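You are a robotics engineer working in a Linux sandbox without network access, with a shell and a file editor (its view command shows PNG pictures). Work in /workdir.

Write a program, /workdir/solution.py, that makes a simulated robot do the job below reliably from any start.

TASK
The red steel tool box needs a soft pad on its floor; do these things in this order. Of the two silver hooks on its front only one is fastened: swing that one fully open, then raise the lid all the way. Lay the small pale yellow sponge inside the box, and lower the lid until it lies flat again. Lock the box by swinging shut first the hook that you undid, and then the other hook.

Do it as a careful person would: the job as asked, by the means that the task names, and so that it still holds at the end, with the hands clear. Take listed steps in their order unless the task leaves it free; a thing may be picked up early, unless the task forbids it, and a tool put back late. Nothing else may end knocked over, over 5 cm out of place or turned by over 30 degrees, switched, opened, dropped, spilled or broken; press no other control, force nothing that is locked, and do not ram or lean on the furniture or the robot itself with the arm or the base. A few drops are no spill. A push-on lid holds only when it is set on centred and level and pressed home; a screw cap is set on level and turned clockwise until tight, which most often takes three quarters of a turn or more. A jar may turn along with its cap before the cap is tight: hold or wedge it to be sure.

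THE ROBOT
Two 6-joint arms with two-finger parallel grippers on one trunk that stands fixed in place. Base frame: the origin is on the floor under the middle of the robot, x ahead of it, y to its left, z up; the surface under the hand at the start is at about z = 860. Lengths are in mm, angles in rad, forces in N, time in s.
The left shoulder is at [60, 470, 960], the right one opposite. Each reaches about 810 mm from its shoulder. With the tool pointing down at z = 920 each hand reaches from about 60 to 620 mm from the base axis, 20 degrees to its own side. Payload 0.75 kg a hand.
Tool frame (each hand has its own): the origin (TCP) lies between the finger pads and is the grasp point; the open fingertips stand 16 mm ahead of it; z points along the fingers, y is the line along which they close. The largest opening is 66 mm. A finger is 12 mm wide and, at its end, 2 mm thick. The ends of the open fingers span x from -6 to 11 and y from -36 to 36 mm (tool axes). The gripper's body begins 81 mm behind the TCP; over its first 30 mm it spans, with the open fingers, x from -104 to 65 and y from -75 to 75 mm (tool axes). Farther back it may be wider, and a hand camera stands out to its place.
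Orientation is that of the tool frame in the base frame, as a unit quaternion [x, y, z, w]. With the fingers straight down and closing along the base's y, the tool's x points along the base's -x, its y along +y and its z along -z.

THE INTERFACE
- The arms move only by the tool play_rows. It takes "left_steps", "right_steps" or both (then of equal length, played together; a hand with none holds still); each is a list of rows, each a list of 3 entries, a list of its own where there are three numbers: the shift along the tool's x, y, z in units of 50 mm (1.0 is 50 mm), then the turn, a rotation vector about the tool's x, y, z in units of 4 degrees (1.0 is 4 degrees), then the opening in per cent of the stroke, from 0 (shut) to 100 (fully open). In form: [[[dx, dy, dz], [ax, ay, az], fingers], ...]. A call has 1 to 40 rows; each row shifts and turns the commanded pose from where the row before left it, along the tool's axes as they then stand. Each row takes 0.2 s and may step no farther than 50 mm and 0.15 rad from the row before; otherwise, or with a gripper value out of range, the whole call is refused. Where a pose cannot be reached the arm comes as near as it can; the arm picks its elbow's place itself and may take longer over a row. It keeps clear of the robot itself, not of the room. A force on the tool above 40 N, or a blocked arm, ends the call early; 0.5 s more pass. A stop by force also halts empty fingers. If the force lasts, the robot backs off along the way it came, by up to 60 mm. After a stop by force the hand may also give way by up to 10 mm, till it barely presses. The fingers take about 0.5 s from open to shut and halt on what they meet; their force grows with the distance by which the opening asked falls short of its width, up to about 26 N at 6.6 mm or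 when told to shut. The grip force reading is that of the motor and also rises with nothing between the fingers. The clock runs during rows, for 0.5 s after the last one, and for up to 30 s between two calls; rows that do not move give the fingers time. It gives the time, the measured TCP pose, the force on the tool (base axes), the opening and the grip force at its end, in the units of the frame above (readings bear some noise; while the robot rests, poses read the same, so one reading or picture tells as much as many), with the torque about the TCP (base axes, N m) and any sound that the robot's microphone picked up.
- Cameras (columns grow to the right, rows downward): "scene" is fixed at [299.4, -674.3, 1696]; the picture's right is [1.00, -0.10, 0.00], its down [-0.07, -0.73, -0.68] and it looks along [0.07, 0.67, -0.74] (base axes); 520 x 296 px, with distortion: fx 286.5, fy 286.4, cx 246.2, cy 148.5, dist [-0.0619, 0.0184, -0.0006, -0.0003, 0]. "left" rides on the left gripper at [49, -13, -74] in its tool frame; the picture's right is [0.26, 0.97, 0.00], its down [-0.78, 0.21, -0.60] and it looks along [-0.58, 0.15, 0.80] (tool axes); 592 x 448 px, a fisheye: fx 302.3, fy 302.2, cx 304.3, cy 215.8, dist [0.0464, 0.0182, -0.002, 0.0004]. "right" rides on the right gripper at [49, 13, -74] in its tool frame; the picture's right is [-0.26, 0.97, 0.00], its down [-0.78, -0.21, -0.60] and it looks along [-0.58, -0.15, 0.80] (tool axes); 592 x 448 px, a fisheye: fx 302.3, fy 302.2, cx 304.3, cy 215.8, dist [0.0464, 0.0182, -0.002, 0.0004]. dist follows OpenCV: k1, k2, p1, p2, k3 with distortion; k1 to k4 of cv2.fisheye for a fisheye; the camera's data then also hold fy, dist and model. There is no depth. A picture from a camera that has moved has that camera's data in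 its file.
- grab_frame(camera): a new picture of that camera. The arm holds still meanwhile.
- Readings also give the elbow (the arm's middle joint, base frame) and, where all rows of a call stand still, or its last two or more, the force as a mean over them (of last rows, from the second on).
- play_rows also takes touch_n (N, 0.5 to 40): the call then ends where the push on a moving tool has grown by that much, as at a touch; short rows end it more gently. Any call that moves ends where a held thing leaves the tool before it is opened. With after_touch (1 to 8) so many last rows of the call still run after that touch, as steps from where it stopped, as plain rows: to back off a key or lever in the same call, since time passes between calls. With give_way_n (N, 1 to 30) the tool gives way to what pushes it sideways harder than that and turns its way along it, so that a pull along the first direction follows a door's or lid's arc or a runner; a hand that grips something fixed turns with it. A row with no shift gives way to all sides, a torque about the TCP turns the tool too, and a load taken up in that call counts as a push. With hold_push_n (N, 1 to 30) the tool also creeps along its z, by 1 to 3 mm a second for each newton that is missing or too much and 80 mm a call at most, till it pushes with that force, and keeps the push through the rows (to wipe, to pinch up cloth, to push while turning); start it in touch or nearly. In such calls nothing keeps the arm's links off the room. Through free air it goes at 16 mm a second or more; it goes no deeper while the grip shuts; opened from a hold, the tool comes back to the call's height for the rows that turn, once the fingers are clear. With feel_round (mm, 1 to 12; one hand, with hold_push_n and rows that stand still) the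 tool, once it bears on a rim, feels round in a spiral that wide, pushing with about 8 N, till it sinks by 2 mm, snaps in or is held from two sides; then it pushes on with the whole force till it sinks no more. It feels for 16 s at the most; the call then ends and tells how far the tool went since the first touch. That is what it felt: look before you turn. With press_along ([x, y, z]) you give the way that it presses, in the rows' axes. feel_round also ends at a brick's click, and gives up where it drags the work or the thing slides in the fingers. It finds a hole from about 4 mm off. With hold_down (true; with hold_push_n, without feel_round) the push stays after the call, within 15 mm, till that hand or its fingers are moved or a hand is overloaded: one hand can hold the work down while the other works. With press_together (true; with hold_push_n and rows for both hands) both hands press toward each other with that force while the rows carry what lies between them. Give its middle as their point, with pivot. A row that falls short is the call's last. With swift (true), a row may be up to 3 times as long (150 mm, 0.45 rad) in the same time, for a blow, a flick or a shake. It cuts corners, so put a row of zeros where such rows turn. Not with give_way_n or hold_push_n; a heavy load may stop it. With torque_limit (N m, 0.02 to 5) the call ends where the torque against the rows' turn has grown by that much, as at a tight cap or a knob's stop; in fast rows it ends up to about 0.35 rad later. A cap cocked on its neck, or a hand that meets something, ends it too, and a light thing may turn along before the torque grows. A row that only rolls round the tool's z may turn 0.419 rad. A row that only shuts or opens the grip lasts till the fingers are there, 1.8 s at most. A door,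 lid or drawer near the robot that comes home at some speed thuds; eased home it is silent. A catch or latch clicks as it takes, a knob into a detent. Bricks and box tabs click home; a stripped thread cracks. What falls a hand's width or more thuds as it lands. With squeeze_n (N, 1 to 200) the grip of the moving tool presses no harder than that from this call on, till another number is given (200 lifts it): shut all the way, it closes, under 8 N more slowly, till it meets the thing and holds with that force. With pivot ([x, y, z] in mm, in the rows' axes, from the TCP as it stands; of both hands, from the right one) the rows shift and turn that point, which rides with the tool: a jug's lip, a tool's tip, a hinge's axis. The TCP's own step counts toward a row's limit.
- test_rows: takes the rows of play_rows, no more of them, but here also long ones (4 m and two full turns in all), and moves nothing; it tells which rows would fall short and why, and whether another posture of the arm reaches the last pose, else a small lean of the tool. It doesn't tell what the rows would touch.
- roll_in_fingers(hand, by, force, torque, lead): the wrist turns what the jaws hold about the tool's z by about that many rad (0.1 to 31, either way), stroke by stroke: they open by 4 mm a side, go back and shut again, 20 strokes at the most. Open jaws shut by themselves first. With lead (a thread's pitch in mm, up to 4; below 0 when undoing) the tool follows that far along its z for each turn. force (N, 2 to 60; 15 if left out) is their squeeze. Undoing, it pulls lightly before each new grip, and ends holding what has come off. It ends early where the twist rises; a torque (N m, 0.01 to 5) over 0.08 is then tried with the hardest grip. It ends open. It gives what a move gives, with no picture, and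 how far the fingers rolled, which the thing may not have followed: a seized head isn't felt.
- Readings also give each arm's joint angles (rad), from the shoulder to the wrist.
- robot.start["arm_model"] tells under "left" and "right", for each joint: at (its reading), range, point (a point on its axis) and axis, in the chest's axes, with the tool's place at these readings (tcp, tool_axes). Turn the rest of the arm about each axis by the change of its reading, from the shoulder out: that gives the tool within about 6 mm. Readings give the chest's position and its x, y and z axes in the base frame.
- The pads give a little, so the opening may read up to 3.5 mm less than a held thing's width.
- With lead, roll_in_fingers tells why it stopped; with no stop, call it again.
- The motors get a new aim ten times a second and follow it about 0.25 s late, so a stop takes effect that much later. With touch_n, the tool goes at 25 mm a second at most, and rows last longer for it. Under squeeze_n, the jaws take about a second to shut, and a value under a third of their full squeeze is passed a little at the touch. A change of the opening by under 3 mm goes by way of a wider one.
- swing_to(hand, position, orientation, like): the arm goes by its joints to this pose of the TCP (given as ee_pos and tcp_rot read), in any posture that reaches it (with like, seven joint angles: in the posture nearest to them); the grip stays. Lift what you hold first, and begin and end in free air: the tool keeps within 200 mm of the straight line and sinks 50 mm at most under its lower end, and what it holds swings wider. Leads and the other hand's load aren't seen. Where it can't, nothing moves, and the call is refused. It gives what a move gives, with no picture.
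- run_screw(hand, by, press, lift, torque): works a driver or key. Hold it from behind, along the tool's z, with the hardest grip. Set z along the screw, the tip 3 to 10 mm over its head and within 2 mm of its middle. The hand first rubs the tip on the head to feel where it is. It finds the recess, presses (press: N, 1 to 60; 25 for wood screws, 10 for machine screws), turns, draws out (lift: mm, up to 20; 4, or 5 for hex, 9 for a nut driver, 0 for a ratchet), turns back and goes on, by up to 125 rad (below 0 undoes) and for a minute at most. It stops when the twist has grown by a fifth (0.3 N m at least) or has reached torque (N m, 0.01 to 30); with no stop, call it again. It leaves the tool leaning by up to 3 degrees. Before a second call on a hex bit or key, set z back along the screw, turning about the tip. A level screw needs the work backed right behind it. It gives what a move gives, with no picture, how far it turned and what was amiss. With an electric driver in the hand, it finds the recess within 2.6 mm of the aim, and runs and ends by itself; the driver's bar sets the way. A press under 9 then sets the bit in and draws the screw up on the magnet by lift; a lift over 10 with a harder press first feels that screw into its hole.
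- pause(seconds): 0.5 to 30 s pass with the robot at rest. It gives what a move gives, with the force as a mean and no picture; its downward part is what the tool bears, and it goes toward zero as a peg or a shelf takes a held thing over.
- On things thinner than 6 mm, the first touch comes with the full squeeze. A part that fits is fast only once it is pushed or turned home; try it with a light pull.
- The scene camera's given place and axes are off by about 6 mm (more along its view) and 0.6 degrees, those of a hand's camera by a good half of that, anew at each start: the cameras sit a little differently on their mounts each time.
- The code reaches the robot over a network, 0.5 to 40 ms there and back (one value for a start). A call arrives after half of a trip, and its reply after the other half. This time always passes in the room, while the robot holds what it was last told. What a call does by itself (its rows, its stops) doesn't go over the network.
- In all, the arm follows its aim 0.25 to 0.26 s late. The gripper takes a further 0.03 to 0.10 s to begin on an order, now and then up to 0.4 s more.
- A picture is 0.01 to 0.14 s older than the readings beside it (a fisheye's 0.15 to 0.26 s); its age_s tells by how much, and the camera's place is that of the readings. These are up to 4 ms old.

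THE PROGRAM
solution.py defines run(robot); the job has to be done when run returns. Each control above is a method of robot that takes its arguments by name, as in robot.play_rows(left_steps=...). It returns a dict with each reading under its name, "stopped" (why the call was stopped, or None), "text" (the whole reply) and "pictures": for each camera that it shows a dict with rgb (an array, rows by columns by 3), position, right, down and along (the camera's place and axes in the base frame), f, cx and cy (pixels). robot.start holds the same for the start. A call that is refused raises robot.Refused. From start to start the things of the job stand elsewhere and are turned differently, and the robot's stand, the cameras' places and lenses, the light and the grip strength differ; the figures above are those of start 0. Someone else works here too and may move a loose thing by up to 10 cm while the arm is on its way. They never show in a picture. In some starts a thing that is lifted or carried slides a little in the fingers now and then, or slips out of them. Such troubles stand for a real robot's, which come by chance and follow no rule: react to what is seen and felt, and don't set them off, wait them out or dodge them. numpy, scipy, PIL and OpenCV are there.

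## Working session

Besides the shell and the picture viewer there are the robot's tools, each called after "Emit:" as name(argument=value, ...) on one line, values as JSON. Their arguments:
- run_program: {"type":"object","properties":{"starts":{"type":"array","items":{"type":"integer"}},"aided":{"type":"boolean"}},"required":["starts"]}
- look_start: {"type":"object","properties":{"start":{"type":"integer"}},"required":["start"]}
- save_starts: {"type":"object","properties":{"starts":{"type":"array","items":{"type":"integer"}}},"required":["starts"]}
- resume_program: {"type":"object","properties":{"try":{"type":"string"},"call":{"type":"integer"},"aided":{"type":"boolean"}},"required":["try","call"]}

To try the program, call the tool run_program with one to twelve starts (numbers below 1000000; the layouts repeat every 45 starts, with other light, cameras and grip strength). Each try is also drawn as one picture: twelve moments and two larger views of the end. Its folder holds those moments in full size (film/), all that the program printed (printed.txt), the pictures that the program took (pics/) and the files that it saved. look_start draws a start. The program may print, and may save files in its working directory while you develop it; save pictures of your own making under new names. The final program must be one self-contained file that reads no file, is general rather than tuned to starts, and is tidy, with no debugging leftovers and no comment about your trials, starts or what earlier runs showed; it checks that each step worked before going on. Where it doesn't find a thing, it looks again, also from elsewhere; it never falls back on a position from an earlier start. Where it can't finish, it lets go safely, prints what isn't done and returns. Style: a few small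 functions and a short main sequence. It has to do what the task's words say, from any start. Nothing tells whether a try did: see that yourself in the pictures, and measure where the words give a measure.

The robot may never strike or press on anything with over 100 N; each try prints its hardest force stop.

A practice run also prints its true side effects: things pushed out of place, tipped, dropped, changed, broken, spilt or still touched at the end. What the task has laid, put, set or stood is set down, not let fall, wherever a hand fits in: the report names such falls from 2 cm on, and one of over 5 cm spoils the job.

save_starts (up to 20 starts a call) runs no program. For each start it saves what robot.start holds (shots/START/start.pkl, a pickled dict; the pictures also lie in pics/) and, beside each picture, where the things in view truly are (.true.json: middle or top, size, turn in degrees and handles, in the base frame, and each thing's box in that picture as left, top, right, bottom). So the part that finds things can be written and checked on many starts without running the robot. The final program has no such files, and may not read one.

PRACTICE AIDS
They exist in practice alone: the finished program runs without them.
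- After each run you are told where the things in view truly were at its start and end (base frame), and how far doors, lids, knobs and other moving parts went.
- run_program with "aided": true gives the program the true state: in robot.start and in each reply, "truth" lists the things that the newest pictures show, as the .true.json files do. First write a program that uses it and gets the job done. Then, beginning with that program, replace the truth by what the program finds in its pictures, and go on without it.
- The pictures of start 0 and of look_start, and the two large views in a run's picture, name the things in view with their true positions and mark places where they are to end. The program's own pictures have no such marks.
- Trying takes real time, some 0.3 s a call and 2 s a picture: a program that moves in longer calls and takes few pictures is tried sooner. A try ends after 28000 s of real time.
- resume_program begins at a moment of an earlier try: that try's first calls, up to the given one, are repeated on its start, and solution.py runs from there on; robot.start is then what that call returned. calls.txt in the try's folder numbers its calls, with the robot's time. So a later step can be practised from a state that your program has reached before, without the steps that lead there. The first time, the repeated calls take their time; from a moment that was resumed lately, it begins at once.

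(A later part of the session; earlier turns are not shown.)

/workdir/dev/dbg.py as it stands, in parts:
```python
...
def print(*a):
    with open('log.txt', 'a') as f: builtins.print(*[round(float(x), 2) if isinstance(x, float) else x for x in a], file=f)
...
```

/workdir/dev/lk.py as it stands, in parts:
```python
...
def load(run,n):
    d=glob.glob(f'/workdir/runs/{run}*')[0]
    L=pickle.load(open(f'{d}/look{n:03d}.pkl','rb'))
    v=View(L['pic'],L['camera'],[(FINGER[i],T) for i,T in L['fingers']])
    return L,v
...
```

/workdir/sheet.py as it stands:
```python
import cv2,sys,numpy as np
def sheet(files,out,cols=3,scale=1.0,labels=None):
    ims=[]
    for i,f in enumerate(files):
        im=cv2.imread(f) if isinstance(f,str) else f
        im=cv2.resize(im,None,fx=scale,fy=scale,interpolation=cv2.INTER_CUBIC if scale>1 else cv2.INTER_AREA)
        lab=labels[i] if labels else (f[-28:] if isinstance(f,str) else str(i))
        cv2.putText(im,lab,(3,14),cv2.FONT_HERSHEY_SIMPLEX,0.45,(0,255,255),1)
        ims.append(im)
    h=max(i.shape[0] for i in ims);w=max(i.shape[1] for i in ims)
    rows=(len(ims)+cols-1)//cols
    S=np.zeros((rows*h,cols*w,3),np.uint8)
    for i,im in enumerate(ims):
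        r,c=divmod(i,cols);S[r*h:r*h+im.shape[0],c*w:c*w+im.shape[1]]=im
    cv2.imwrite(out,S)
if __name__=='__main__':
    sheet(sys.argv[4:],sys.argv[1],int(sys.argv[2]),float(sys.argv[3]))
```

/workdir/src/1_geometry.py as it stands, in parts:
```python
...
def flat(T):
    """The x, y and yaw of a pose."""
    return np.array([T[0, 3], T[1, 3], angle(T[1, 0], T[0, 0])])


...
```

```bash
cd /workdir; cat src/5_plans.py
```

```text
# ---------------------------------------------------------------- plans
# A plan offers many paths of the tool in the box's frame, each from a pose clear of the work and back to one.

Plan = namedtuple("Plan", "paths dislike lid")
FLOOR = 4
DOWN = turn("y", 180)
WALLS = [block((x - 2, x + 2), (-100, 100), (0, 120)) for x in (-198, 198)] + [
    block((-200, 200), (y - 2, y + 2), (0, 120)) for y in (-98, 98)]
LID_OBSTACLES = [block((-200, 200), (-100, 100), (118, 167)), block((-66, 66), (-3, 3), (160, 203))]


def make_plan(work, dislike, lid, stand_off):
    before, after = shift(0, 0, -np.broadcast_to(stand_off, 2))
    paths = np.concatenate([work[:, :1] @ before, work, work[:, -1:] @ after], 1)
    return Plan(paths, dislike.ravel(), np.pad(np.broadcast_to(lid, work.shape[1]), 1, "edge"))


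def hook_plan(index, goal, overrun=4):
    """The shut fingertips push the hook's tab round its arc; on opening they first pass in front of the pin."""
    sense = 1 if goal == HOOK_OPEN else -1
    angles = np.linspace(-25 if sense > 0 else HOOK_OPEN + 14, goal + overrun * sense, 10)
    shut, opened, outward, roll = combinations((-20, 0, 15, 30, 45), (-20, 0, 15, 25, 35), (6, 10, 15, 22, 35, 50, 65),
                                               range(-45, 46, 15))
    along = shut + (opened - shut) * np.clip(angles / HOOK_OPEN, 0, 1)
    hand = turn("y", along) @ turn("x", outward) @ turn("z", 90 + roll) @ DOWN
    depth = np.interp(angles, (35, 50), (-120.5, -114)) if sense > 0 else np.full(10, -112)
    skin = np.array([(u * (7 + 0.27 * d) - 0.06 * d, v * (2.8 + 0.39 * d), -d)
                     for d in range(0, 16) for u in (-1, 0, 1) for v in (-1, 0, 1) if u or v])
    skin = apply(turn("y", -angles) @ hand, skin)
    y = depth - skin[..., 1].max(-1)
    z = 50 + 8 * np.maximum(np.sin(np.radians(angles - along)) * -sense, 0)
    over_tab = (skin[..., 1] + y[..., None] > -125) & (abs(skin[..., 2] + z[..., None] - 53.5) < 9.5)
    x = 9.25 - sense * (1.75 + np.where(over_tab, sense * skin[..., 0], 0).max(-1))
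    tips = hook_frame(index, angles) @ shift(x, y, z) @ turn("y", -angles)
    dislike = (roll / 120) ** 2 + ((shut - opened) / 100) ** 2 + ((opened - 20) / 100) ** 2 + ((outward - 40) / 150) ** 2
    return make_plan(tips @ hand @ shift(-4.4, 0, -15.2), dislike, 0, 80)


def handle_grip(about, along, flip):
    return turn("x", about) @ turn("y", along) @ turn("z", flip) @ DOWN @ shift(-2.5, 0, -2)


def slide_plan(offset):
    about, along, flip = combinations(range(-50, 51, 10), range(-50, 51, 10), (0, 180))
    grip = shift(offset, 0, HANDLE_Z) @ handle_grip(about, along, flip)
    return make_plan(np.repeat(grip, 2, 1), (about ** 2 + along ** 2) / 150 ** 2, 0, 60)


def lid_plan(start, goal):
    """The handle, or a pin of the lid, is pinched so that it can swivel between the fingers."""
    angles = np.linspace(start, goal, 15)
    share = angles / LID_OPEN

    def carried(x, y, z):
        return shift((lid_frame(angles) @ shift(x, y, z))[..., :3, 3])

    shut, raised, along, flip = combinations((-40, -25, -10), (-55, -65, -75), (-45, -30, -15, 0, 15, 30, 45), (0, 180))
    by_handle = carried(0 * flip, 0, HANDLE_Z) @ handle_grip(shut + (raised - shut) * share, along, flip)
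    x, shut, raised = combinations(HOOK_X, (45, 60), (50, 60, 70))
    by_pin = (carried(x, PIN_Y, PIN_Z) @ turn("x", shut + (raised - shut) * share) @ turn("z", 90) @ DOWN
              @ shift(-3.5, 0, -7))
    dislike = np.concatenate([(along / 150) ** 2, ((raised - shut) / 80) ** 2])
    return make_plan(np.concatenate([by_handle, by_pin]), dislike, angles, 55)


def sponge_plan(sponge):
    """The sponge, at this pose in the box's frame, is gripped across its width and set down level."""
    lean, flip, x, swivel = combinations(range(-36, 37, 12), (0, 180), range(-100, 101, 25), range(-60, 61, 20))
    grip = shift(0, 0, 18) @ turn("y", lean) @ turn("z", flip) @ DOWN @ shift(-3, 0, -5)
    pick, lay = sponge @ grip, shift(x, 0, FLOOR) @ turn("z", angle(sponge[1, 0], sponge[0, 0]) + swivel) @ grip
    above_pick, above_lay = [shift(0, 0, 110) @ T @ shift(0, 0, -50) for T in (pick, lay)]
    way = [pick, halfway(pick, above_pick), above_pick, halfway(above_pick, above_lay), above_lay,
           halfway(lay, above_lay), lay, halfway(lay, above_lay), above_lay]
    dislike = (lean / 120) ** 2 + (x / 400) ** 2 + (swivel / 300) ** 2
    return make_plan(np.concatenate(way, 1), dislike, LID_OPEN, (70, 0))


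def halfway(first, second):
    return pose(first[..., :3, :3], (first[..., :3, 3] + second[..., :3, 3]) / 2)


def crowding(points, radii, lid, wanted):
    """How far balls in the box's frame fall short of the gap wanted to the box and the table."""
    on_lid = apply(inv(lid_frame(lid)), points)
    gaps = [solid.gap(points) for solid in WALLS] + [solid.gap(on_lid) for solid in LID_OBSTACLES] + [points[..., 2]]
    return (np.maximum(1 - (np.min(gaps, 0) - radii) / wanted, 0) ** 2).max(1).sum(-1) * 2


def strains(side, place, plan):
    """How hard each path is for an arm, with the box at this place: 0 is easy, and about 1 is the limit."""
    joints, reach = joints_for(side, place @ plan.paths)
    margins = np.minimum(joints - JOINT_LOW - [0, 0, 0, 0, 14, 0], JOINT_HIGH - joints).min(1)
    strain = (plan.dislike + (np.maximum(reach.max(1) - 500, 0) / 78) ** 2 + 99 * (reach.max(1) > 592)
              + (np.maximum(1 - margins / 14, 0) ** 2).sum(-1) * 1.5
              + 99 * (abs(np.diff(joints, axis=1)).max((1, 2)) > 100))
    able = strain < 5
    elbow, wrist, _ = [(inv(place) @ T)[..., None, :3, 3] for T in links(side, joints[able])]
    forearm = wrist + (elbow - wrist) * np.linspace(0.2, 1, 5)[:, None]
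    strain[able] += (crowding(apply(plan.paths[able], HAND_BALLS[:, :3]), HAND_BALLS[:, 3], plan.lid, 13)
                     + crowding(forearm, 35, plan.lid, 30))
    return strain


def easiest(place, plan):
    """The least strain of any path, with that arm's side and the path."""
    table = np.array([strains(side, place, plan) for side in (1, -1)])
    arm, path = np.unravel_index(table.argmin(), table.shape)
    return table.min(), (1, -1)[arm], plan.paths[path]


def clear_track(home, sponge, edge, swivel):
    """Corners (x, y, yaw) of the way along which the box may slide: past the sponge, to the table's edge, along it."""
    x, y, yaw = home
    near, away = min(edge + 105, x), np.sign(y - sponge[1, 3])
    for aside in y + away * np.r_[0, 25:200:10]:
        corners = np.array([home, (x, aside, yaw), (near, aside, yaw + swivel),
                            (near - 20, away * max(away * aside, 310), yaw + swivel)])
        places = on_table(*np.linspace(corners[1], corners[2], 8).T)
        if SHELL.gap(apply(inv(places), [sponge[:3, 3] + [0, 0, 14]])).min() > 65:
            break
    return corners


def point_on(track, station):
    return np.array([np.interp(station, range(len(track)), column) for column in track.T])


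def choose_stations(track, hook_plans, sponge):
    """The strain with the best stations on the track, the one for the hooks and the one for the lid and sponge."""
    stations = np.r_[0, 1.25:2:0.25, 2:3.01:0.125]
    points = np.array([point_on(track, station) for station in stations])
    hooks, lid = np.full((2, len(stations)), np.inf)
    for i, place in enumerate(on_table(*points.T)):
        if SHELL.gap(apply(inv(place), [(60, y, 900) for y in (-470, 470)])).min() > 125:
            hooks[i] = max(easiest(place, plan)[0] for plan in hook_plans)
            lid[i] = max(easiest(place, plan)[0] for plan in (lid_plan(0, LID_OPEN), sponge_plan(inv(place) @ sponge)))
    gaps = norm(points[:, None, :2] - points[:, :2], axis=-1)
    effort = 0.15 * (gaps > 0) + gaps / 1500
    total = (hooks + effort[0] / 2)[:, None] + (lid + effort[0] / 2) + effort
    i, j = np.unravel_index(total.argmin(), total.shape)
    return max(hooks[i], lid[j]), stations[i], stations[j]
```

```bash
cd /workdir; cat src/6_job.py; cat dev/dbg.py dev/sm.py dev/lk.py
```

```text
# ---------------------------------------------------------------- the job

class Job:
    """The two arms, what is known of the box and the sponge, and the steps of the work."""

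    def __init__(self, robot):
        self.robot, self.arms = robot, {1: Arm(robot, "left"), -1: Arm(robot, "right")}
        self.scene_camera = self.box = self.sponge = self.track = self.stations = None
        self.station, self.busy = 0, list(self.arms.values())
        for arm in self.arms.values():
            arm.mount, arm.mount_quality = fit_mount(View(robot.start["pictures"][arm.name]), arm.mount)
            print('mount', arm.name, arm.mount[:3, 3].round(1), round(arm.mount_quality, 2)) #DBG

    # ------------------------------------------------------------ seeing

    def scene_view(self):
        return View(self.robot.grab_frame(camera="scene")["pictures"]["scene"], self.scene_camera)

    def follow_box(self):
        """Note where the scene camera shows the box now, unless an arm hides it."""
        view = self.scene_view()
        seen, agree = fit_box(view, self.box, self.box.pose, (10, 10, 0.5, 0.1, 0.1, 3), (12, 8, 5, 3, 3))
        dbg_scene(self, view, seen, agree) #DBG
        if agree.sum() > 70:
            self.box.pose = on_table(*flat(seen))

    def look(self, arm, doubt=1):
        """Learn from a hand's picture where that hand is; the doubt scales how far off it may be."""
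        view = arm.view()
        seen, agree = fit_box(view, self.box, arm.pose, doubt * np.repeat([3, 0.5], 3),
                              (70, 40, 20, 10, 5, 3, 3)[0 if doubt > 1 else 2:])
        dbg_look(self, arm, view, seen, agree) #DBG
        if agree.sum() < 35 or agree.mean() < 0.55:
            raise Trouble(f"the {arm.name} camera does not show the box where it was expected")
        arm.learn(self.box.pose @ inv(seen) @ arm.pose)
        view.camera = arm.pose @ arm.mount
        return view

    def survey(self):
        """Find the box, its lid and the sponge anew with all three cameras."""
        self.park()
        scene, first = self.scene_view(), self.box is None
        lids, yaws = ([0], (0, 60, 120)) if first else ([0, LID_OPEN], [flat(self.box.pose)[2]])
        place, fill, lid = max(((*find_box(scene, lid, yaws), lid) for lid in lids), key=lambda m: m[1])
        if fill < 0.6:
            raise Trouble("the box was not found")
        box = Box(place, lid, [None, None] if first else self.box.hooks)
        seen, agree = fit_box(scene, box, place, (15, 15, 6, 0.6, 0.6, 5) if first else (15, 15, 1, 0.1, 0.1, 5),
                              (15, 8, 5, 3, 3))
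        print('survey', round(fill, 2), lid, flat(seen).round(1), agree.mean().round(2)) #DBG
        if agree.sum() < 70:
            raise Trouble("the box was not seen clearly")
        self.box, box.pose = box, on_table(*flat(seen))
        self.scene_camera = scene.camera = box.pose @ inv(seen) @ scene.camera
        views = [scene] + [self.look(arm, 5) for arm in self.arms.values()]
        turned = Box(box.pose @ turn("z", 180), 0, box.hooks)
        if first: print('front', front_evidence(views[1:], box), front_evidence(views[1:], turned)) #DBG
        if first and front_evidence(views[1:], turned) > front_evidence(views[1:], box):
            self.box = turned
        sponge, sureness = max(map(find_sponge, views), key=lambda m: m[1])
        self.sponge = sponge if sureness > 0.65 else None
        print('sponge', round(sureness, 2), None if sponge is None else flat(sponge).round()) #DBG
        return views

    def measure_hook(self, view, index):
        self.box.hooks[index] = hook_angle(view, self.box, index)
        print('hook', index, self.box.hooks[index]) #DBG
        if self.box.hooks[index] is None:
            raise Trouble("a hook could not be made out")
        return self.box.hooks[index]

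    # ------------------------------------------------------------ getting there

    def travel(self, arm, goal):
        arm.travel(goal, TABLE + (355 if self.box and self.box.lid else 255))

    def park(self, but=None):
        for arm in [arm for arm in self.busy if arm is not but]:
            self.travel(arm, shift(190, 380 * arm.side, 1270) @ turn("z", -45 * arm.side) @ turn("y", 152))
            arm.grip(STROKE)
            self.busy.remove(arm)

    def choose(self, plan, places=None):
        """The arm and the path that suit a plan best; the other arm goes out of the way."""
        strain, side, path = easiest(self.box.pose if places is None else places, plan)
        print('plan', side, round(strain, 2), joints_for(side, (self.box.pose if places is None else places) @ path)[1].max().round(), path[1, :3, 2].round(2), path[-2, :3, 2].round(2)) #DBG
        if strain > 4:
            raise Trouble("no arm can reach the work")
        self.park(but=self.arms[side])
        self.busy = [self.arms[side]]
        return self.arms[side], path

    def home_in(self, arm, target, tolerance=1.5):
        """Move to a pose in the box's frame, and look and correct until the hand is there."""
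        for _ in range(3):
            arm.move(self.box.pose @ target, 6)
            self.look(arm)
            print('   off', ((inv(self.box.pose) @ arm.pose)[:3, 3] - target[:3, 3]).round(1)) #DBG
            if norm((inv(self.box.pose @ target) @ arm.pose)[:3, 3]) < tolerance:
                return

    def approach(self, plan, places=None):
        arm, path = self.choose(plan, places)
        self.travel(arm, self.box.pose @ path[0])
        self.follow_box()
        return arm, path, self.look(arm, 3)

    def pinch(self, arm, path, opening, tolerance):
        """Go on from the path's first pose and take hold of the handle or the pin."""
        arm.grip(opening)
        self.home_in(arm, path[1] @ shift(0, 0, -28), tolerance)
        arm.move(self.box.pose @ path[1], 5)
        width = arm.grip(0)
        print('pinch', width, ((inv(self.box.pose) @ arm.pose)[:3, 3] - path[1, :3, 3]).round(1)) #DBG
        if not 2.5 < width < 15:
            raise Trouble("the fingers shut on nothing that they should hold")

    def carry(self, arm, poses, step):
        """Take what the fingers hold through the poses; after a stop, go on as long as it is still held."""
        held = arm.width
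        for attempt in range(3):
            try:
                arm.move(poses, step)
                break
            except Trouble as trouble:
                print('carry', trouble) #DBG
                if attempt == 2 or arm.width < held / 2:
                    raise
                poses = poses[min(norm((poses - arm.pose)[:, :3, 3], axis=1).argmin() + 1, len(poses) - 1):]
        print('carried', arm.width, (arm.pose - poses[-1])[:3, 3].round(1)) #DBG
        if arm.width < held / 2:
            raise Trouble("the fingers lost their hold")

    def sweep(self, arm, path):
        """Go along the box's front pose by pose, making up for the drift toward it or away from it."""
        drift = 0
        for target in path:
            arm.move(self.box.pose @ shift(0, -drift, 0) @ target, 4)
            drift = np.clip(drift + 0.7 * (inv(self.box.pose) @ arm.pose - target)[1, 3], -4, 4)
            SW.append(round((inv(self.box.pose) @ arm.pose - target)[1, 3], 1)) #DBG
        print('sweep', *SW); SW.clear() #DBG

    def withdraw(self, arm, opening, target):
        arm.grip(opening)
        arm.move(target)
        arm.grip(STROKE)

    # ------------------------------------------------------------ the steps

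    def prepare(self):
        """Find everything, and choose where the box has to stand for the hooks and for the lid."""
        self.box = None
        views = self.survey()
        if self.sponge is None:
            raise Trouble("the sponge was not found")
        edge, options = table_edge(views, self.box), []
        hook_plans = [hook_plan(index, goal) for index in (0, 1) for goal in (0, HOOK_OPEN)]
        for swivel in (0, 12, 24):
            track = clear_track(flat(self.box.pose), self.sponge, edge, swivel)
            options.append((*choose_stations(track, hook_plans, self.sponge), track))
            if options[-1][0] < 0.8:
                break
        strain, *self.stations, self.track = min(options, key=lambda option: option[0])
        print('track', edge, self.track.round().tolist(), round(strain, 2), self.stations) #DBG

    def slide(self, goal):
        """Slide the box by its handle; gripped beside its middle, it turns on the way."""
        for _ in range(3):
            x, y, yaw = flat(inv(self.box.pose) @ on_table(*goal))
            if np.hypot(x, y) < 18:
                return
            offset = np.clip(np.radians(yaw) * 110 ** 2 * y / (y ** 2 + 50 ** 2 + x ** 2), -30, 30)
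            motion = shift(x, y, 0) @ turn("z", np.degrees(offset * y / 110 ** 2))
            arm, path, _ = self.approach(slide_plan(offset), self.box.pose @ np.array([np.eye(4)] * 2 + [motion] * 2))
            self.pinch(arm, path, 40, 4)
            before = self.box.pose #DBG
            self.box.pose = on_table(*goal[:2], flat(self.box.pose @ motion)[2])
            beyond = shift(8 * unit((self.box.pose @ path[1] - arm.pose)[:3, 3]))
            self.carry(arm, np.array([beyond @ self.box.pose @ path[1], self.box.pose @ path[1]]), 10)
            self.withdraw(arm, 40, self.box.pose @ path[-1])
            self.follow_box()
            print('slid', np.round([x, y, yaw]), 'offset', round(offset), 'got', flat(inv(before) @ self.box.pose).round(1)) #DBG
        raise Trouble("the box does not slide to where it should")

    def go_to(self, station):
        """Slide the box along its track, corner by corner."""
        while self.station != station:
            corner = np.floor(self.station) + 1 if station > self.station else np.ceil(self.station) - 1
            stop = np.clip(corner, *sorted((self.station, station)))
            self.slide(point_on(self.track, stop))
            self.station = stop

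    def fastened_hook(self):
        self.go_to(self.stations[0])
        _, _, view = self.approach(hook_plan(0, HOOK_OPEN))
        return int(self.measure_hook(view, 0) > HOOK_OPEN / 3)

    def swing_hook(self, index, goal):
        self.go_to(self.stations[0])
        for overrun in (4, 7, 10):
            arm, path, _ = self.approach(hook_plan(index, goal, overrun))
            arm.grip(0)
            self.home_in(arm, path[1] @ shift(0, 0, -14), 3)
            self.box.hooks[index] = None
            self.sweep(arm, path[1:-1])
            print('pushed', ((inv(self.box.pose) @ arm.pose)[:3, 3] - path[-2, :3, 3]).round(1)) #DBG
            self.withdraw(arm, 0, self.box.pose @ np.array([path[-3], path[-1]]))
            self.follow_box()
            if abs(self.measure_hook(self.look(arm, 2), index) - goal) < 2.5:
                self.box.hooks[index] = goal
                return
        raise Trouble("the hook did not swing all the way")

    def swing_lid(self, goal):
        if self.box.lid == goal:
            return
        self.go_to(self.stations[1])
        arm, path, _ = self.approach(lid_plan(self.box.lid, goal))
        self.pinch(arm, path, 26, 1.5)
        self.carry(arm, self.box.pose @ path[2:-3], 8)
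        self.carry(arm, self.box.pose @ np.array([path[-3], path[-2], shift(0, 0, 0 if goal else -4) @ path[-2]]), 2)
        dbg_lid(self, arm) #DBG
        self.box.lid = goal
        self.withdraw(arm, 26, self.box.pose @ path[-1])
        self.follow_box()
        self.look(arm, 3)

    def lay_sponge(self):
        for _ in range(4):
            if self.sponge is None:
                self.survey()
            if self.sponge is None:
                raise Trouble("the sponge was not found")
            arm, path = self.choose(sponge_plan(inv(self.box.pose) @ self.sponge))
            path = self.box.pose @ path
            arm.grip(STROKE)
            self.travel(arm, path[0])
            expected, (seen, sureness) = self.sponge, find_sponge(arm.view())
            self.sponge = seen if sureness > 0.7 else None
            print('sponge', sureness, None if seen is None else flat(inv(expected) @ seen).round()) #DBG
            if self.sponge is not None:
                x, y, yaw = flat(inv(expected) @ seen)
                yaw = (yaw + 90) % 180 - 90
                if np.hypot(x, y) < 20 and abs(yaw) < 15:
                    break
        else:
            raise Trouble("the sponge could not be pinned down")
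        path[:3] = expected @ shift(x, y, 0) @ turn("z", yaw) @ inv(expected) @ path[:3]
        arm.move(path[:2], 6)
        self.sponge = None
        width = arm.grip(0, 5)
        print('width', width) #DBG
        if not 8 < width < 55:
            raise Trouble("the fingers missed the sponge")
        self.carry(arm, path[2:8], 10)
        self.withdraw(arm, STROKE, path[8])
        area = yellow_area(arm.view(), self.box)
        arm.move(path[9:])
        print('laid', area) #DBG
        if area < 1200:
            raise Trouble("the sponge is not seen in the box")

    # ------------------------------------------------------------ setbacks

    def let_go(self):
        for arm in self.busy:
            if self.box and arm.pose[2, 3] < TABLE + 340:
                self.withdraw(arm, max(arm.opening, min(arm.width + 30, STROKE)), arm.pose @ shift(0, 0, -45))

    def persist(self, step, *arguments):
        """Do a step; after a setback let go, find everything anew and try again."""
        for attempt in range(4):
            try:
                if attempt:
                    self.let_go()
                    self.survey()
                print('==', step.__name__, arguments) #DBG
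                return step(*arguments)
            except Trouble as trouble:
                print(f"{step.__name__}: {trouble}")
        raise Trouble(f"gave up at {step.__name__}")


def run(robot):
    job = Job(robot)
    dbg_start(job) #DBG
    try:
        job.persist(job.prepare)
        first = job.persist(job.fastened_hook)
        job.persist(job.swing_hook, first, HOOK_OPEN)
        job.persist(job.swing_lid, LID_OPEN)
        job.persist(job.lay_sponge)
        job.persist(job.swing_lid, 0)
        job.persist(job.swing_hook, first, 0)
        job.persist(job.swing_hook, 1 - first, 0)
        job.persist(job.go_to, 0)
    except Trouble as trouble:
        print(trouble)
        job.let_go()
    job.park()


import pickle, time
import builtins
def print(*a):
    with open('log.txt', 'a') as f: builtins.print(*[round(float(x), 2) if isinstance(x, float) else x for x in a], file=f)
np.set_printoptions(suppress=True, linewidth=200, legacy='1.25')
LOOKS = []
def dbg_start(job):
    robot = job.robot
    class Spy:
        start = robot.start
        def __getattr__(s, k):
            def call(**kw):
                r = getattr(robot, k)(**kw); Spy.last = r
                if k == 'play_rows':
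                    h = 'left' if 'left_steps' in kw else 'right'
                    CALLS.append((r['clock'], h, len(kw[h + '_steps']), r[h + '_ft_force'], r[h + '_gripper_width'], r[h + '_ee_pos']))
                    if r.get('sound') or 'thud' in r['text'] or 'click' in r['text']: print('   sound', r['clock'], r.get('sound') or [l for l in r['text'].split('\n') if 'thud' in l or 'click' in l])
                    if r['stopped']: print('   STOP', r['clock'], r['stopped'], r[h + '_ft_force'])
                    if norm(r[h + '_ft_force']) > 28: print('   F', r['clock'], r[h + '_ft_force'])
                return r
            return call
    job.robot = Spy()
    for a in job.arms.values(): a.robot = job.robot
CALLS = []
def dbg_look(job, arm, view, seen, agree):
    r = job.robot.last; tr = {t['name']: t for t in r.get('truth', [])} if hasattr(job.robot, 'last') else {}
    d = inv(job.box.pose) @ seen; tcp = (inv(seen) @ arm.pose)[:3, 3] - (inv(job.box.pose) @ arm.pose)[:3, 3]
    n = len(LOOKS)
    LOOKS.append(dict(name=arm.name, camera=view.camera, fingers=[(FINGER.index(s), T) for s, T in view.fingers], prior=job.box.pose, seen=seen, lid=job.box.lid, hooks=list(job.box.hooks), mount=arm.mount, pose=arm.pose, pic=view.picture, truth=tr, agree=agree))
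    with open(f'look{n:03d}.pkl', 'wb') as f: pickle.dump(LOOKS[-1], f)
    if VERBOSE or agree.mean() < 0.7: print(f'  look{n}', arm.name[0], f'{agree.sum()}/{len(agree)}', tcp.round(1), spin_of(d).round(1), *[f"{k.split()[0] if 'latch' in k else 'lid'}={t['now']}" for k, t in tr.items() if 'tool box' in k and 'now' in t])

FOLLOWS = []
def dbg_follow(arm, start, want):
    FOLLOWS.append(dict(side=arm.side, start=start, want=want, heading=arm.heading.copy(), aim=joints_for(arm.side, arm.aim)[0], got=arm.joints, clock=CALLS[-1][0], rows=CALLS[-1][2], force=CALLS[-1][3], errors=arm.errors))
    with open('follows.pkl', 'wb') as f: pickle.dump(FOLLOWS, f)
SCENES = []
def dbg_scene(job, view, seen, agree):
    tr = {t['name']: t for t in job.robot.last.get('truth', [])}
    SCENES.append(0)
    with open(f'scene{len(SCENES):03d}.pkl', 'wb') as f: pickle.dump(dict(camera=view.camera, fingers=[], prior=job.box.pose, seen=seen, lid=job.box.lid, hooks=list(job.box.hooks), pic=view.picture, truth=tr, agree=agree), f)
    if VERBOSE or agree.sum() < 110: print(f'  scene{len(SCENES)} {agree.sum()}/{len(agree)}', flat(inv(job.box.pose) @ seen).round(1), (flat(seen)[:2] - tr['tool box']['centre'][:2]).round(1) if 'tool box' in tr else '')
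SW = []
def dbg_lid(job, arm):
    r = job.robot.grab_frame(camera=arm.name)
    print('   held lid', *[t['now'] for t in r.get('truth', []) if t['name'] == 'tool box lid'])
import sys,glob,re
for d in sorted(glob.glob(f'/workdir/runs/{sys.argv[1]}*')):
    print('##',d.split('/')[-1]); step=''; out=[]
    L=open(d+'/log.txt').read().split('\n')
    for l in L:
        w=l.split()
        if not w: continue
        nums=[float(x) for x in re.findall(r'-?\d+\.?\d*',l)]
        if w[0]=='==': step=l[3:].replace('swing_','').replace(' ',''); continue
        if w[0].startswith('look'):
            a,b=map(int,w[2].split('/'))
            if a/max(b,1)>0.7 and a>45: continue
        elif w[0].startswith('scene'):
            if nums[1]>110 and (max(map(abs,nums[3:5]))<8): continue
        elif w[0]=='mount':
            if nums[-1]>0.75: continue
        elif w[0]=='survey':
            if step.startswith('prep'): continue
        elif w[0]=='front':
            if abs(nums[0]-nums[1])>0.08: continue
        elif w[0]=='sponge':
            if nums[0]>0.76: continue
        elif w[0] in('edge','off','pushed','hook','width'): continue
        elif w[0]=='track': l=f'track {nums[-3:]}'
        elif w[0]=='plan':
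            if nums[1]<0.7: continue
            l=l[:20]
        elif w[0]=='pinch':
            if max(map(abs,nums[1:]))<4: continue
        elif w[0]=='carried':
            if max(map(abs,nums[1:]))<9: continue
        elif w[0]=='slid':
            if max(abs(nums[0]-nums[4]),abs(nums[1]-nums[5]))<14 and abs(nums[2]-nums[6])<4: continue
        elif w[0]=='sweep':
            if max(map(abs,nums))<3.5: continue
        elif w[0]=='laid':
            if nums[0]>2000: continue
        elif w[0]=='held':
            if not nums or min(abs(nums[0]),abs(nums[0]-105))<1: continue
        elif w[0]=='F':
            if sum(x*x for x in nums[1:])**.5<33: continue
        print('  ',step,l.strip()[:150])
exec(open('/workdir/dev/t1.py').read())
from sheet import sheet
def load(run,n):
    d=glob.glob(f'/workdir/runs/{run}*')[0]
    L=pickle.load(open(f'{d}/look{n:03d}.pkl','rb'))
    v=View(L['pic'],L['camera'],[(FINGER[i],T) for i,T in L['fingers']])
    return L,v
def draw(v,box,col,im,k):
    e=inv(v.camera)@box.pose
    for s,T in box.parts():
        p,_=s.outline(inv(e@T)[:3,3],3 if s.colour=='red' else 1.5)
        if len(p):
            for q in v.project(apply(e@T,p)): cv2.circle(im,tuple(((q+.5)*k-.5).round().astype(int).tolist()),0 if k<2 else 1,col,-1)
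def show(run,n,k=1,crop=None,prior=True,gain=1):
    L,v=load(run,n)
    im=cv2.resize(np.clip(L['pic']['rgb'][...,::-1]*float(gain),0,255).astype(np.uint8),None,fx=k,fy=k,interpolation=cv2.INTER_CUBIC)
    if prior: draw(v,Box(L['prior'],L['lid'],L['hooks']),(255,255,0),im,k)
    if prior is not None: draw(v,Box(L['seen'],L['lid'],L['hooks']),(0,255,0),im,k)
    if crop: im=im[int(crop[1]*k):int(crop[3]*k),int(crop[0]*k):int(crop[2]*k)]
    return im
if __name__=='__main__' and len(sys.argv)>2:
    ns=[int(a) for a in sys.argv[2:]]
    sheet([show(sys.argv[1],n) for n in ns],'/tmp/a.png',3 if len(ns)>4 else 2,1,[str(n) for n in ns])
```

```bash
cd /workdir; ls runs | tail -12; ls runs/016_start2 runs/016_start2/film; cat runs/016_start2/log.txt | grep -n -A32 "swing_lid (0"; nproc
```

```text
015_start0
015_start19
015_start22
015_start34
015_start43
015_start9
016_start11
016_start2
016_start22
016_start34
016_start39
016_start9
runs/016_start2:
calls.txt
film
film.png
follows.pkl
log.txt
look000.pkl
look001.pkl
look002.pkl
look003.pkl
look004.pkl
look005.pkl
look006.pkl
look007.pkl
look008.pkl
look009.pkl
look010.pkl
look011.pkl
look012.pkl
look013.pkl
look014.pkl
look015.pkl
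look016.pkl
look017.pkl
look018.pkl
look019.pkl
look020.pkl
look021.pkl
look022.pkl
look023.pkl
look024.pkl
look025.pkl
look026.pkl
pics
printed.txt
scene001.pkl
scene002.pkl
scene003.pkl
scene004.pkl
scene005.pkl
scene006.pkl
scene007.pkl
scene008.pkl
scene009.pkl
scene010.pkl
scene011.pkl
scene012.pkl
scene013.pkl
scene014.pkl
scene015.pkl
solution.py

runs/016_start2/film:
00_0s.png
01_36s.png
02_54s.png
03_71s.png
04_96s.png
05_115s.png
06_168s.png
07_216s.png
08_267s.png
09_328s.png
10_368s.png
11_426s.png
58:== swing_lid (0,)
59-plan 1 0.0 485.0 [ 0.    0.87 -0.5 ] [ 0.    0.87 -0.5 ]
60-  scene8 277/381 [-0.5  0.2 -0.1] [-7.1 13.2]
61-  look13 l 65/70 [-0.6  0.8 -0.2] [-0. -0.  0.] left=60.0 lid=105.0
62-  look14 l 46/46 [-0.2 -0.3  0. ] [-0.  -0.1  0. ] left=60.0 lid=105.0
63-   off [-0.7  1.1 -1.2]
64-  look15 l 50/52 [ 0.1  0.1 -0.3] [-0.2  0.  -0. ] left=60.0 lid=105.0
65-   off [0.  1.2 0.3]
66-pinch 11.7 [-0.1  1.2 -1.7]
67-carried 9.9 [ 5.4 -0.8  5.5]
68-   STOP 245.8 stopped in row 37 (left hand): the force on the tool passed its limit at 40 N (the readings are from after the stop); the commanded pose is now the measured one [-1.7, 3.6, -1.5]
69-carry the left arm was stopped: stopped in row 37 (left hand): the force on the tool passed its limit at 40 N (the readings are from after the stop); the commanded pose is now the measured one
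70-   F 252.1 [-7.8, 4.2, 35.8]
71-carried 9.8 [12.3 -0.4 31.7]
72-   held lid 7.0
73-   F 258.1 [-7.8, 6.1, 34.4]
74-  scene9 135/359 [-16.4 -42.8   1.1] [-0.9 27.8]
75-  look16 l 10/111 [-8.  -7.  -5.7] [-1.1  1.6 -0.4] left=60.0 lid=10.2
76-swing_lid: the left camera does not show the box where it was expected
77-   sound 278.7 ['heard: thud']
78-survey 0.77 0 [253.5 133.7 -84.4] 0.63
79-  look17 l 199/199 [ 1.  -4.   2.2] [-0.2 -0.  -0.6] left=60.0 lid=-0.0 right=60.0
80-  look18 r 202/230 [ 7.4 -0.9  4.5] [-0.3 -0.1 -0.6] left=60.0 lid=-0.0 right=60.0
81-sponge 0.38 [509. 532.  16.]
82:== swing_lid (0,)
83-== swing_hook (0, 0)
84-plan 1 0.0 433.0 [-0.21  0.57 -0.79] [-0.21  0.57 -0.79]
85-  scene10 232/345 [ 0.3 -0.  -0. ] [-7.5  9.4]
86-  look19 l 164/173 [-1.2 -0.6 -1.5] [-0.4 -0.4  0. ] left=60.0 lid=-0.0 right=60.0
87-  look20 l 96/104 [ 0.4  0.7 -1.1] [-0.2 -0.4 -0.3] left=60.0 lid=-0.0 right=60.0
88-   off [0.2 0.2 0.4]
89-sweep -2.1 0.6 0.9 -0.7 -1.5 0.8 0.9 -0.4 -1.0 -0.0
90-pushed [ 2.7 -0.  -1.1]
91-  scene11 243/354 [-0.6  0.3 -0.2] [-7.3 10. ]
92-  look21 l 158/187 [-1.1  0.3  0.7] [0.3 0.5 0.4] left=0.0 lid=-0.0 right=60.0
93-hook 0 -0.44
94-== swing_hook (1, 0)
95-plan -1 0.0 475.0 [-0.21  0.57 -0.79] [-0.21  0.57 -0.79]
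96-  scene12 265/324 [ 0.2  0.1 -0.1] [-7.2  9.8]
97-  look22 r 117/132 [ 1.3  9.2 -1.9] [-0.4  0.5  0.9] left=0.0 lid=-0.0 right=60.0
98-  look23 r 55/73 [ 0.6  0.3 -0. ] [-0.1 -0.1 -0. ] left=0.0 lid=-0.0 right=60.0
99-   off [ 1.4 -0.8  1.1]
100-sweep -1.1 -0.5 -0.7 -1.0 0.1 1.3 1.3 1.3 1.0 0.8
101-pushed [3.4 0.8 0.8]
102-  scene13 272/325 [ 0.  -0.3  0. ] [-7.5  9.8]
103-  look24 r 174/201 [-0.8 -1.7  0.6] [ 0.1 -0.1 -0.4] left=0.0 lid=-0.0 right=0.0
104-hook 1 0.06
105-== go_to (0,)
106-plan 1 0.06 497.0 [ 0.5   0.3  -0.81] [ 0.5   0.3  -0.81]
107-  scene14 220/294 [-0.2  0.5  0.1] [-7.  10.1]
108-  look25 l 125/149 [ 3.7 -1.5  0.6] [-0.5  0.5 -0.1] left=0.0 lid=-0.0 right=0.0
109-  look26 l 95/116 [-0.  -0.1  0.1] [-0.1  0.  -0. ] left=0.0 lid=-0.0 right=0.0
110-   off [-0.8 -0.4 -0.6]
111-pinch 9.4 [ 0.4 -0.2 -0.5]
112-carried 7.4 [-2.8 -3.9 -1.6]
113-  scene15 262/336 [ 4.3 -2.7  1.5] [-5.7 13.4]
114-slid [ 28. 207.  -2.] offset -2 got [ 33.  203.1  -0.1]
2
```

```bash
cd /workdir; cat runs/016_start39/log.txt | grep -n -A45 "== lay_sponge" | head -90
```

```text
57:== lay_sponge ()
58-plan -1 0.97 560.0 [-0.57 -0.12 -0.81] [-0.52  0.27 -0.81]
59-sponge 0.77 [ 0. -5.  5.]
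60-width 39.2
61-   STOP 231.2 stopped in row 22 (right hand): the force on the tool passed its limit at 40 N (the readings are from after the stop); the commanded pose is now the measured one [-1.3, -6.6, -1.3]
62-carry the right arm was stopped: stopped in row 22 (right hand): the force on the tool passed its limit at 40 N (the readings are from after the stop); the commanded pose is now the measured one
63-   F 234.5 [-10.6, -29.6, 23.7]
64-carried 39.2 [ 1.5  7.  47.2]
65-   F 235.8 [-7.4, -23.5, 27.1]
66-laid 3975
67-== swing_lid (0,)
68-plan 1 0.0 431.0 [ 0.    0.87 -0.5 ] [ 0.    0.87 -0.5 ]
69-  scene10 224/364 [-1.1  0.  -0.3] [-10.9   9.8]
70-  look13 l 64/69 [0.3 0.4 0.3] [ 0.1 -0.   0. ] left=60.0 lid=105.0 right=60.0
71-  look14 l 44/44 [-0.6 -0.6  0.1] [-0.1  0.  -0. ] left=60.0 lid=105.0 right=60.0
72-   off [ 0.2  0.8 -2.5]
73-  look15 l 43/44 [0.3 0.3 0.1] [-0.1  0.   0. ] left=60.0 lid=105.0 right=60.0
74-   off [ 0.1  0.9 -1.8]
75-  look16 l 45/45 [0.1 0.  0. ] [ 0. -0.  0.] left=60.0 lid=105.0 right=60.0
76-   off [-0.2  0.5 -1.4]
77-pinch 11.7 [ 0.3  1.3 -4.2]
78-carried 11.7 [-0.1 -3.  -3. ]
79-carried 11.7 [-0.3 -3.9  2.7]
80-   held lid -0.0
81-  scene11 202/351 [ 0.6 -1.4 -0.7] [-11.3   8.2]
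82-  look17 l 92/103 [-3.6 -3.7 -1.7] [-1.6 -1.   0.4] left=60.0 lid=-0.0 right=60.0
83-== swing_hook (0, 0)
84-plan 1 0.0 342.0 [-0.21  0.57 -0.79] [-0.21  0.57 -0.79]
85-  scene12 184/351 [-0.3  0.7  0.1] [-11.6   9.5]
86-  look18 l 63/72 [1.1 2.1 2.3] [ 0.2  0.8 -0.6] left=60.0 lid=-0.0 right=60.0
87-   STOP 309.6 stopped in row 4 (left hand): the force on the tool passed its limit at 40 N (the readings are from after the stop); the commanded pose is now the measured one [-3.0, -1.6, 2.0]
88-swing_hook: the left arm was stopped: stopped in row 4 (left hand): the force on the tool passed its limit at 40 N (the readings are from after the stop); the commanded pose is now the measured one
89-survey 0.87 0 [314.8 213.8 -93.9] 0.52
90-  look19 l 291/322 [3.4 0.5 6.2] [-1.7  0.9  0.7] left=59.8 lid=-0.0 right=60.0
91-  look20 r 113/136 [ 4.3 -6.9  2.3] [-0.4  0.1 -0. ] left=59.8 lid=-0.0 right=60.0
92-sponge 0.29 [ 707. -245.   20.]
93-== swing_hook (0, 0)
94-plan 1 0.0 334.0 [-0.21  0.57 -0.79] [-0.21  0.57 -0.79]
95-  scene13 199/349 [1.6 0.3 0. ] [-11.    8.2]
96-  look21 l 157/169 [-2.3 -0.7 -1.8] [-1.1 -0.8 -0.3] left=59.8 lid=-0.0 right=60.0
97-  look22 l 95/104 [ 0.   1.5 -0.1] [-0.1 -0.3 -0.4] left=59.8 lid=-0.0 right=60.0
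98-   off [0.7 1.8 0.5]
99-sweep 0.1 -0.2 -0.4 0.2 0.4 0.4 -0.2 -0.5 -0.1 0.5
100-pushed [ 1.5  0.5 -0.2]
101-  scene14 187/358 [-0.2 -0.2 -0.2] [-11.2   8.4]
102-  look23 l 155/182 [ 1.6 -1.   0.5] [-0.   0.2  0.9] left=0.0 lid=-0.0 right=60.0
```

```bash
cd /workdir; cat dev/t1.py | head -30; cat sheet.py; tail -25 runs/016_start2/calls.txt | cut -c1-160 | head -5; grep -n "24[0-9]\.\|25[0-9]\.\|23[0-9]\." runs/016_start2/calls.txt | cut -c1-200; ls runs/016_start2/pics | head -80 | tr '\n' ' '
```

```text
import sys,json,pickle,glob; sys.path.insert(0,'/workdir')
exec(''.join(open(f).read() for f in sorted(glob.glob('/workdir/src/*.py'))))
np.set_printoptions(precision=2, suppress=True, linewidth=200)
def things(s):
    d={}
    for c in ('scene','left','right'):
        for t in json.load(open(f'/workdir/shots/{s}/pics/000_{c}.true.json'))['things']: d[t['name']]=t
    return d
def start(s): return pickle.load(open(f'/workdir/shots/{s}/start.pkl','rb'))
def box_true(T):
    u=unit(np.array(T['right tool box latch']['pivot'])-np.array(T['left tool box latch']['pivot'])); c=T['tool box']['centre']
    return on_table(c[0],c[1],angle(u[1],u[0]))@shift(0,-2,0)
class Fake:
    def __init__(s,st): s.start=st
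    def grab_frame(s,camera): return s.start
import cv2,sys,numpy as np
def sheet(files,out,cols=3,scale=1.0,labels=None):
    ims=[]
    for i,f in enumerate(files):
        im=cv2.imread(f) if isinstance(f,str) else f
        im=cv2.resize(im,None,fx=scale,fy=scale,interpolation=cv2.INTER_CUBIC if scale>1 else cv2.INTER_AREA)
        lab=labels[i] if labels else (f[-28:] if isinstance(f,str) else str(i))
        cv2.putText(im,lab,(3,14),cv2.FONT_HERSHEY_SIMPLEX,0.45,(0,255,255),1)
        ims.append(im)
    h=max(i.shape[0] for i in ims);w=max(i.shape[1] for i in ims)
    rows=(len(ims)+cols-1)//cols
    S=np.zeros((rows*h,cols*w,3),np.uint8)
    for i,im in enumerate(ims):
        r,c=divmod(i,cols);S[r*h:r*h+im.shape[0],c*w:c*w+im.shape[1]]=im
    cv2.imwrite(out,S)
if __name__=='__main__':
    sheet(sys.argv[4:],sys.argv[1],int(sys.argv[2]),float(sys.argv[3]))
141 368.4 s play_rows
142 370.6 s play_rows
143 372.7 s play_rows
144 374.8 s play_rows
145 377.0 s play_rows
89:89 234.7 s play_rows
90:90 238.1 s play_rows
91:91 245.8 s play_rows
92:92 246.6 s swing_to
93:93 252.1 s play_rows
94:94 252.1 s grab_frame
95:95 258.1 s play_rows
000_left.json 000_left.png 000_right.json 000_right.png 000_scene.json 000_scene.png 006_scene.json 006_scene.png 007_left.json 007_left.png 008_right.json 008_right.png 011_scene.json 011_scene.png 012_left.json 012_left.png 015_left.json 015_left.png 025_scene.json 025_scene.png 028_scene.json 028_scene.png 029_left.json 029_left.png 032_scene.json 032_scene.png 033_left.json 033_left.png 037_left.json 037_left.png 054_scene.json 054_scene.png 055_left.json 055_left.png 059_scene.json 059_scene.png 060_left.json 060_left.png 063_left.json 063_left.png 065_left.json 065_left.png 068_left.json 068_left.png 076_left.json 076_left.png 080_scene.json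 080_scene.png 081_left.json 081_left.png 086_right.json 086_right.png 095_right.json 095_right.png 100_scene.json 100_scene.png 101_left.json 101_left.png 104_left.json 104_left.png 106_left.json 106_left.png 116_left.json 116_left.png 121_scene.json 121_scene.png 122_left.json 122_left.png 126_scene.json 126_scene.png 127_left.json 127_left.png 128_right.json 128_right.png 131_scene.json 131_scene.png 132_left.json 132_left.png 135_left.json 135_left.png 
```

```bash
cd /workdir; cat > /tmp/v.py <<'E'
import sys; sys.argv=['x']
exec(open('/workdir/dev/lk.py').read())
def sc(run,n,k=2,crop=None):
    d=glob.glob(f'/workdir/runs/{run}*')[0]
    L=pickle.load(open(f'{d}/scene{n:03d}.pkl','rb'))
    im=cv2.resize(L['pic']['rgb'][...,::-1],None,fx=k,fy=k,interpolation=cv2.INTER_CUBIC)
    if crop: im=im[int(crop[1]*k):int(crop[3]*k),int(crop[0]*k):int(crop[2]*k)]
    return im,L
E
cat > /tmp/w.py <<'E'
exec(open('/tmp/v.py').read())
a,L8=sc('016_start2',8,3,(130,0,380,200)); b,L9=sc('016_start2',9,3,(130,0,380,200))
for L in (L8,L9):
    print({k:v for k,v in L['truth']['tool box'].items() if k in('centre','turn','size','tilt')}, flat(L['prior']))
sheet([a,b],'/tmp/a.png',2,1,['before','after'])
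E
python3 /tmp/w.py; grep -n "track\|slid" runs/016_start2/log.txt
```

```text
{'centre': [353.0, 116.0, 922.0], 'size': [400.0, 209.0, 124.0], 'tilt': 0} [345.78 128.76 -86.07]
{'centre': [303.0, 115.0, 922.0], 'size': [400.0, 209.0, 124.0], 'tilt': 0} [345.93 129.23 -86.15]
10:track 197.86 [[462.0, 125.0, -86.0], [462.0, 125.0, -86.0], [303.0, 125.0, -86.0], [283.0, 310.0, -86.0]] 0.16 [1.75, 1.75]
20:slid [  -7. -119.    0.] offset 0 got [ -10.4 -116.     0.3]
114:slid [ 28. 207.  -2.] offset -2 got [ 33.  203.1  -0.1]
```

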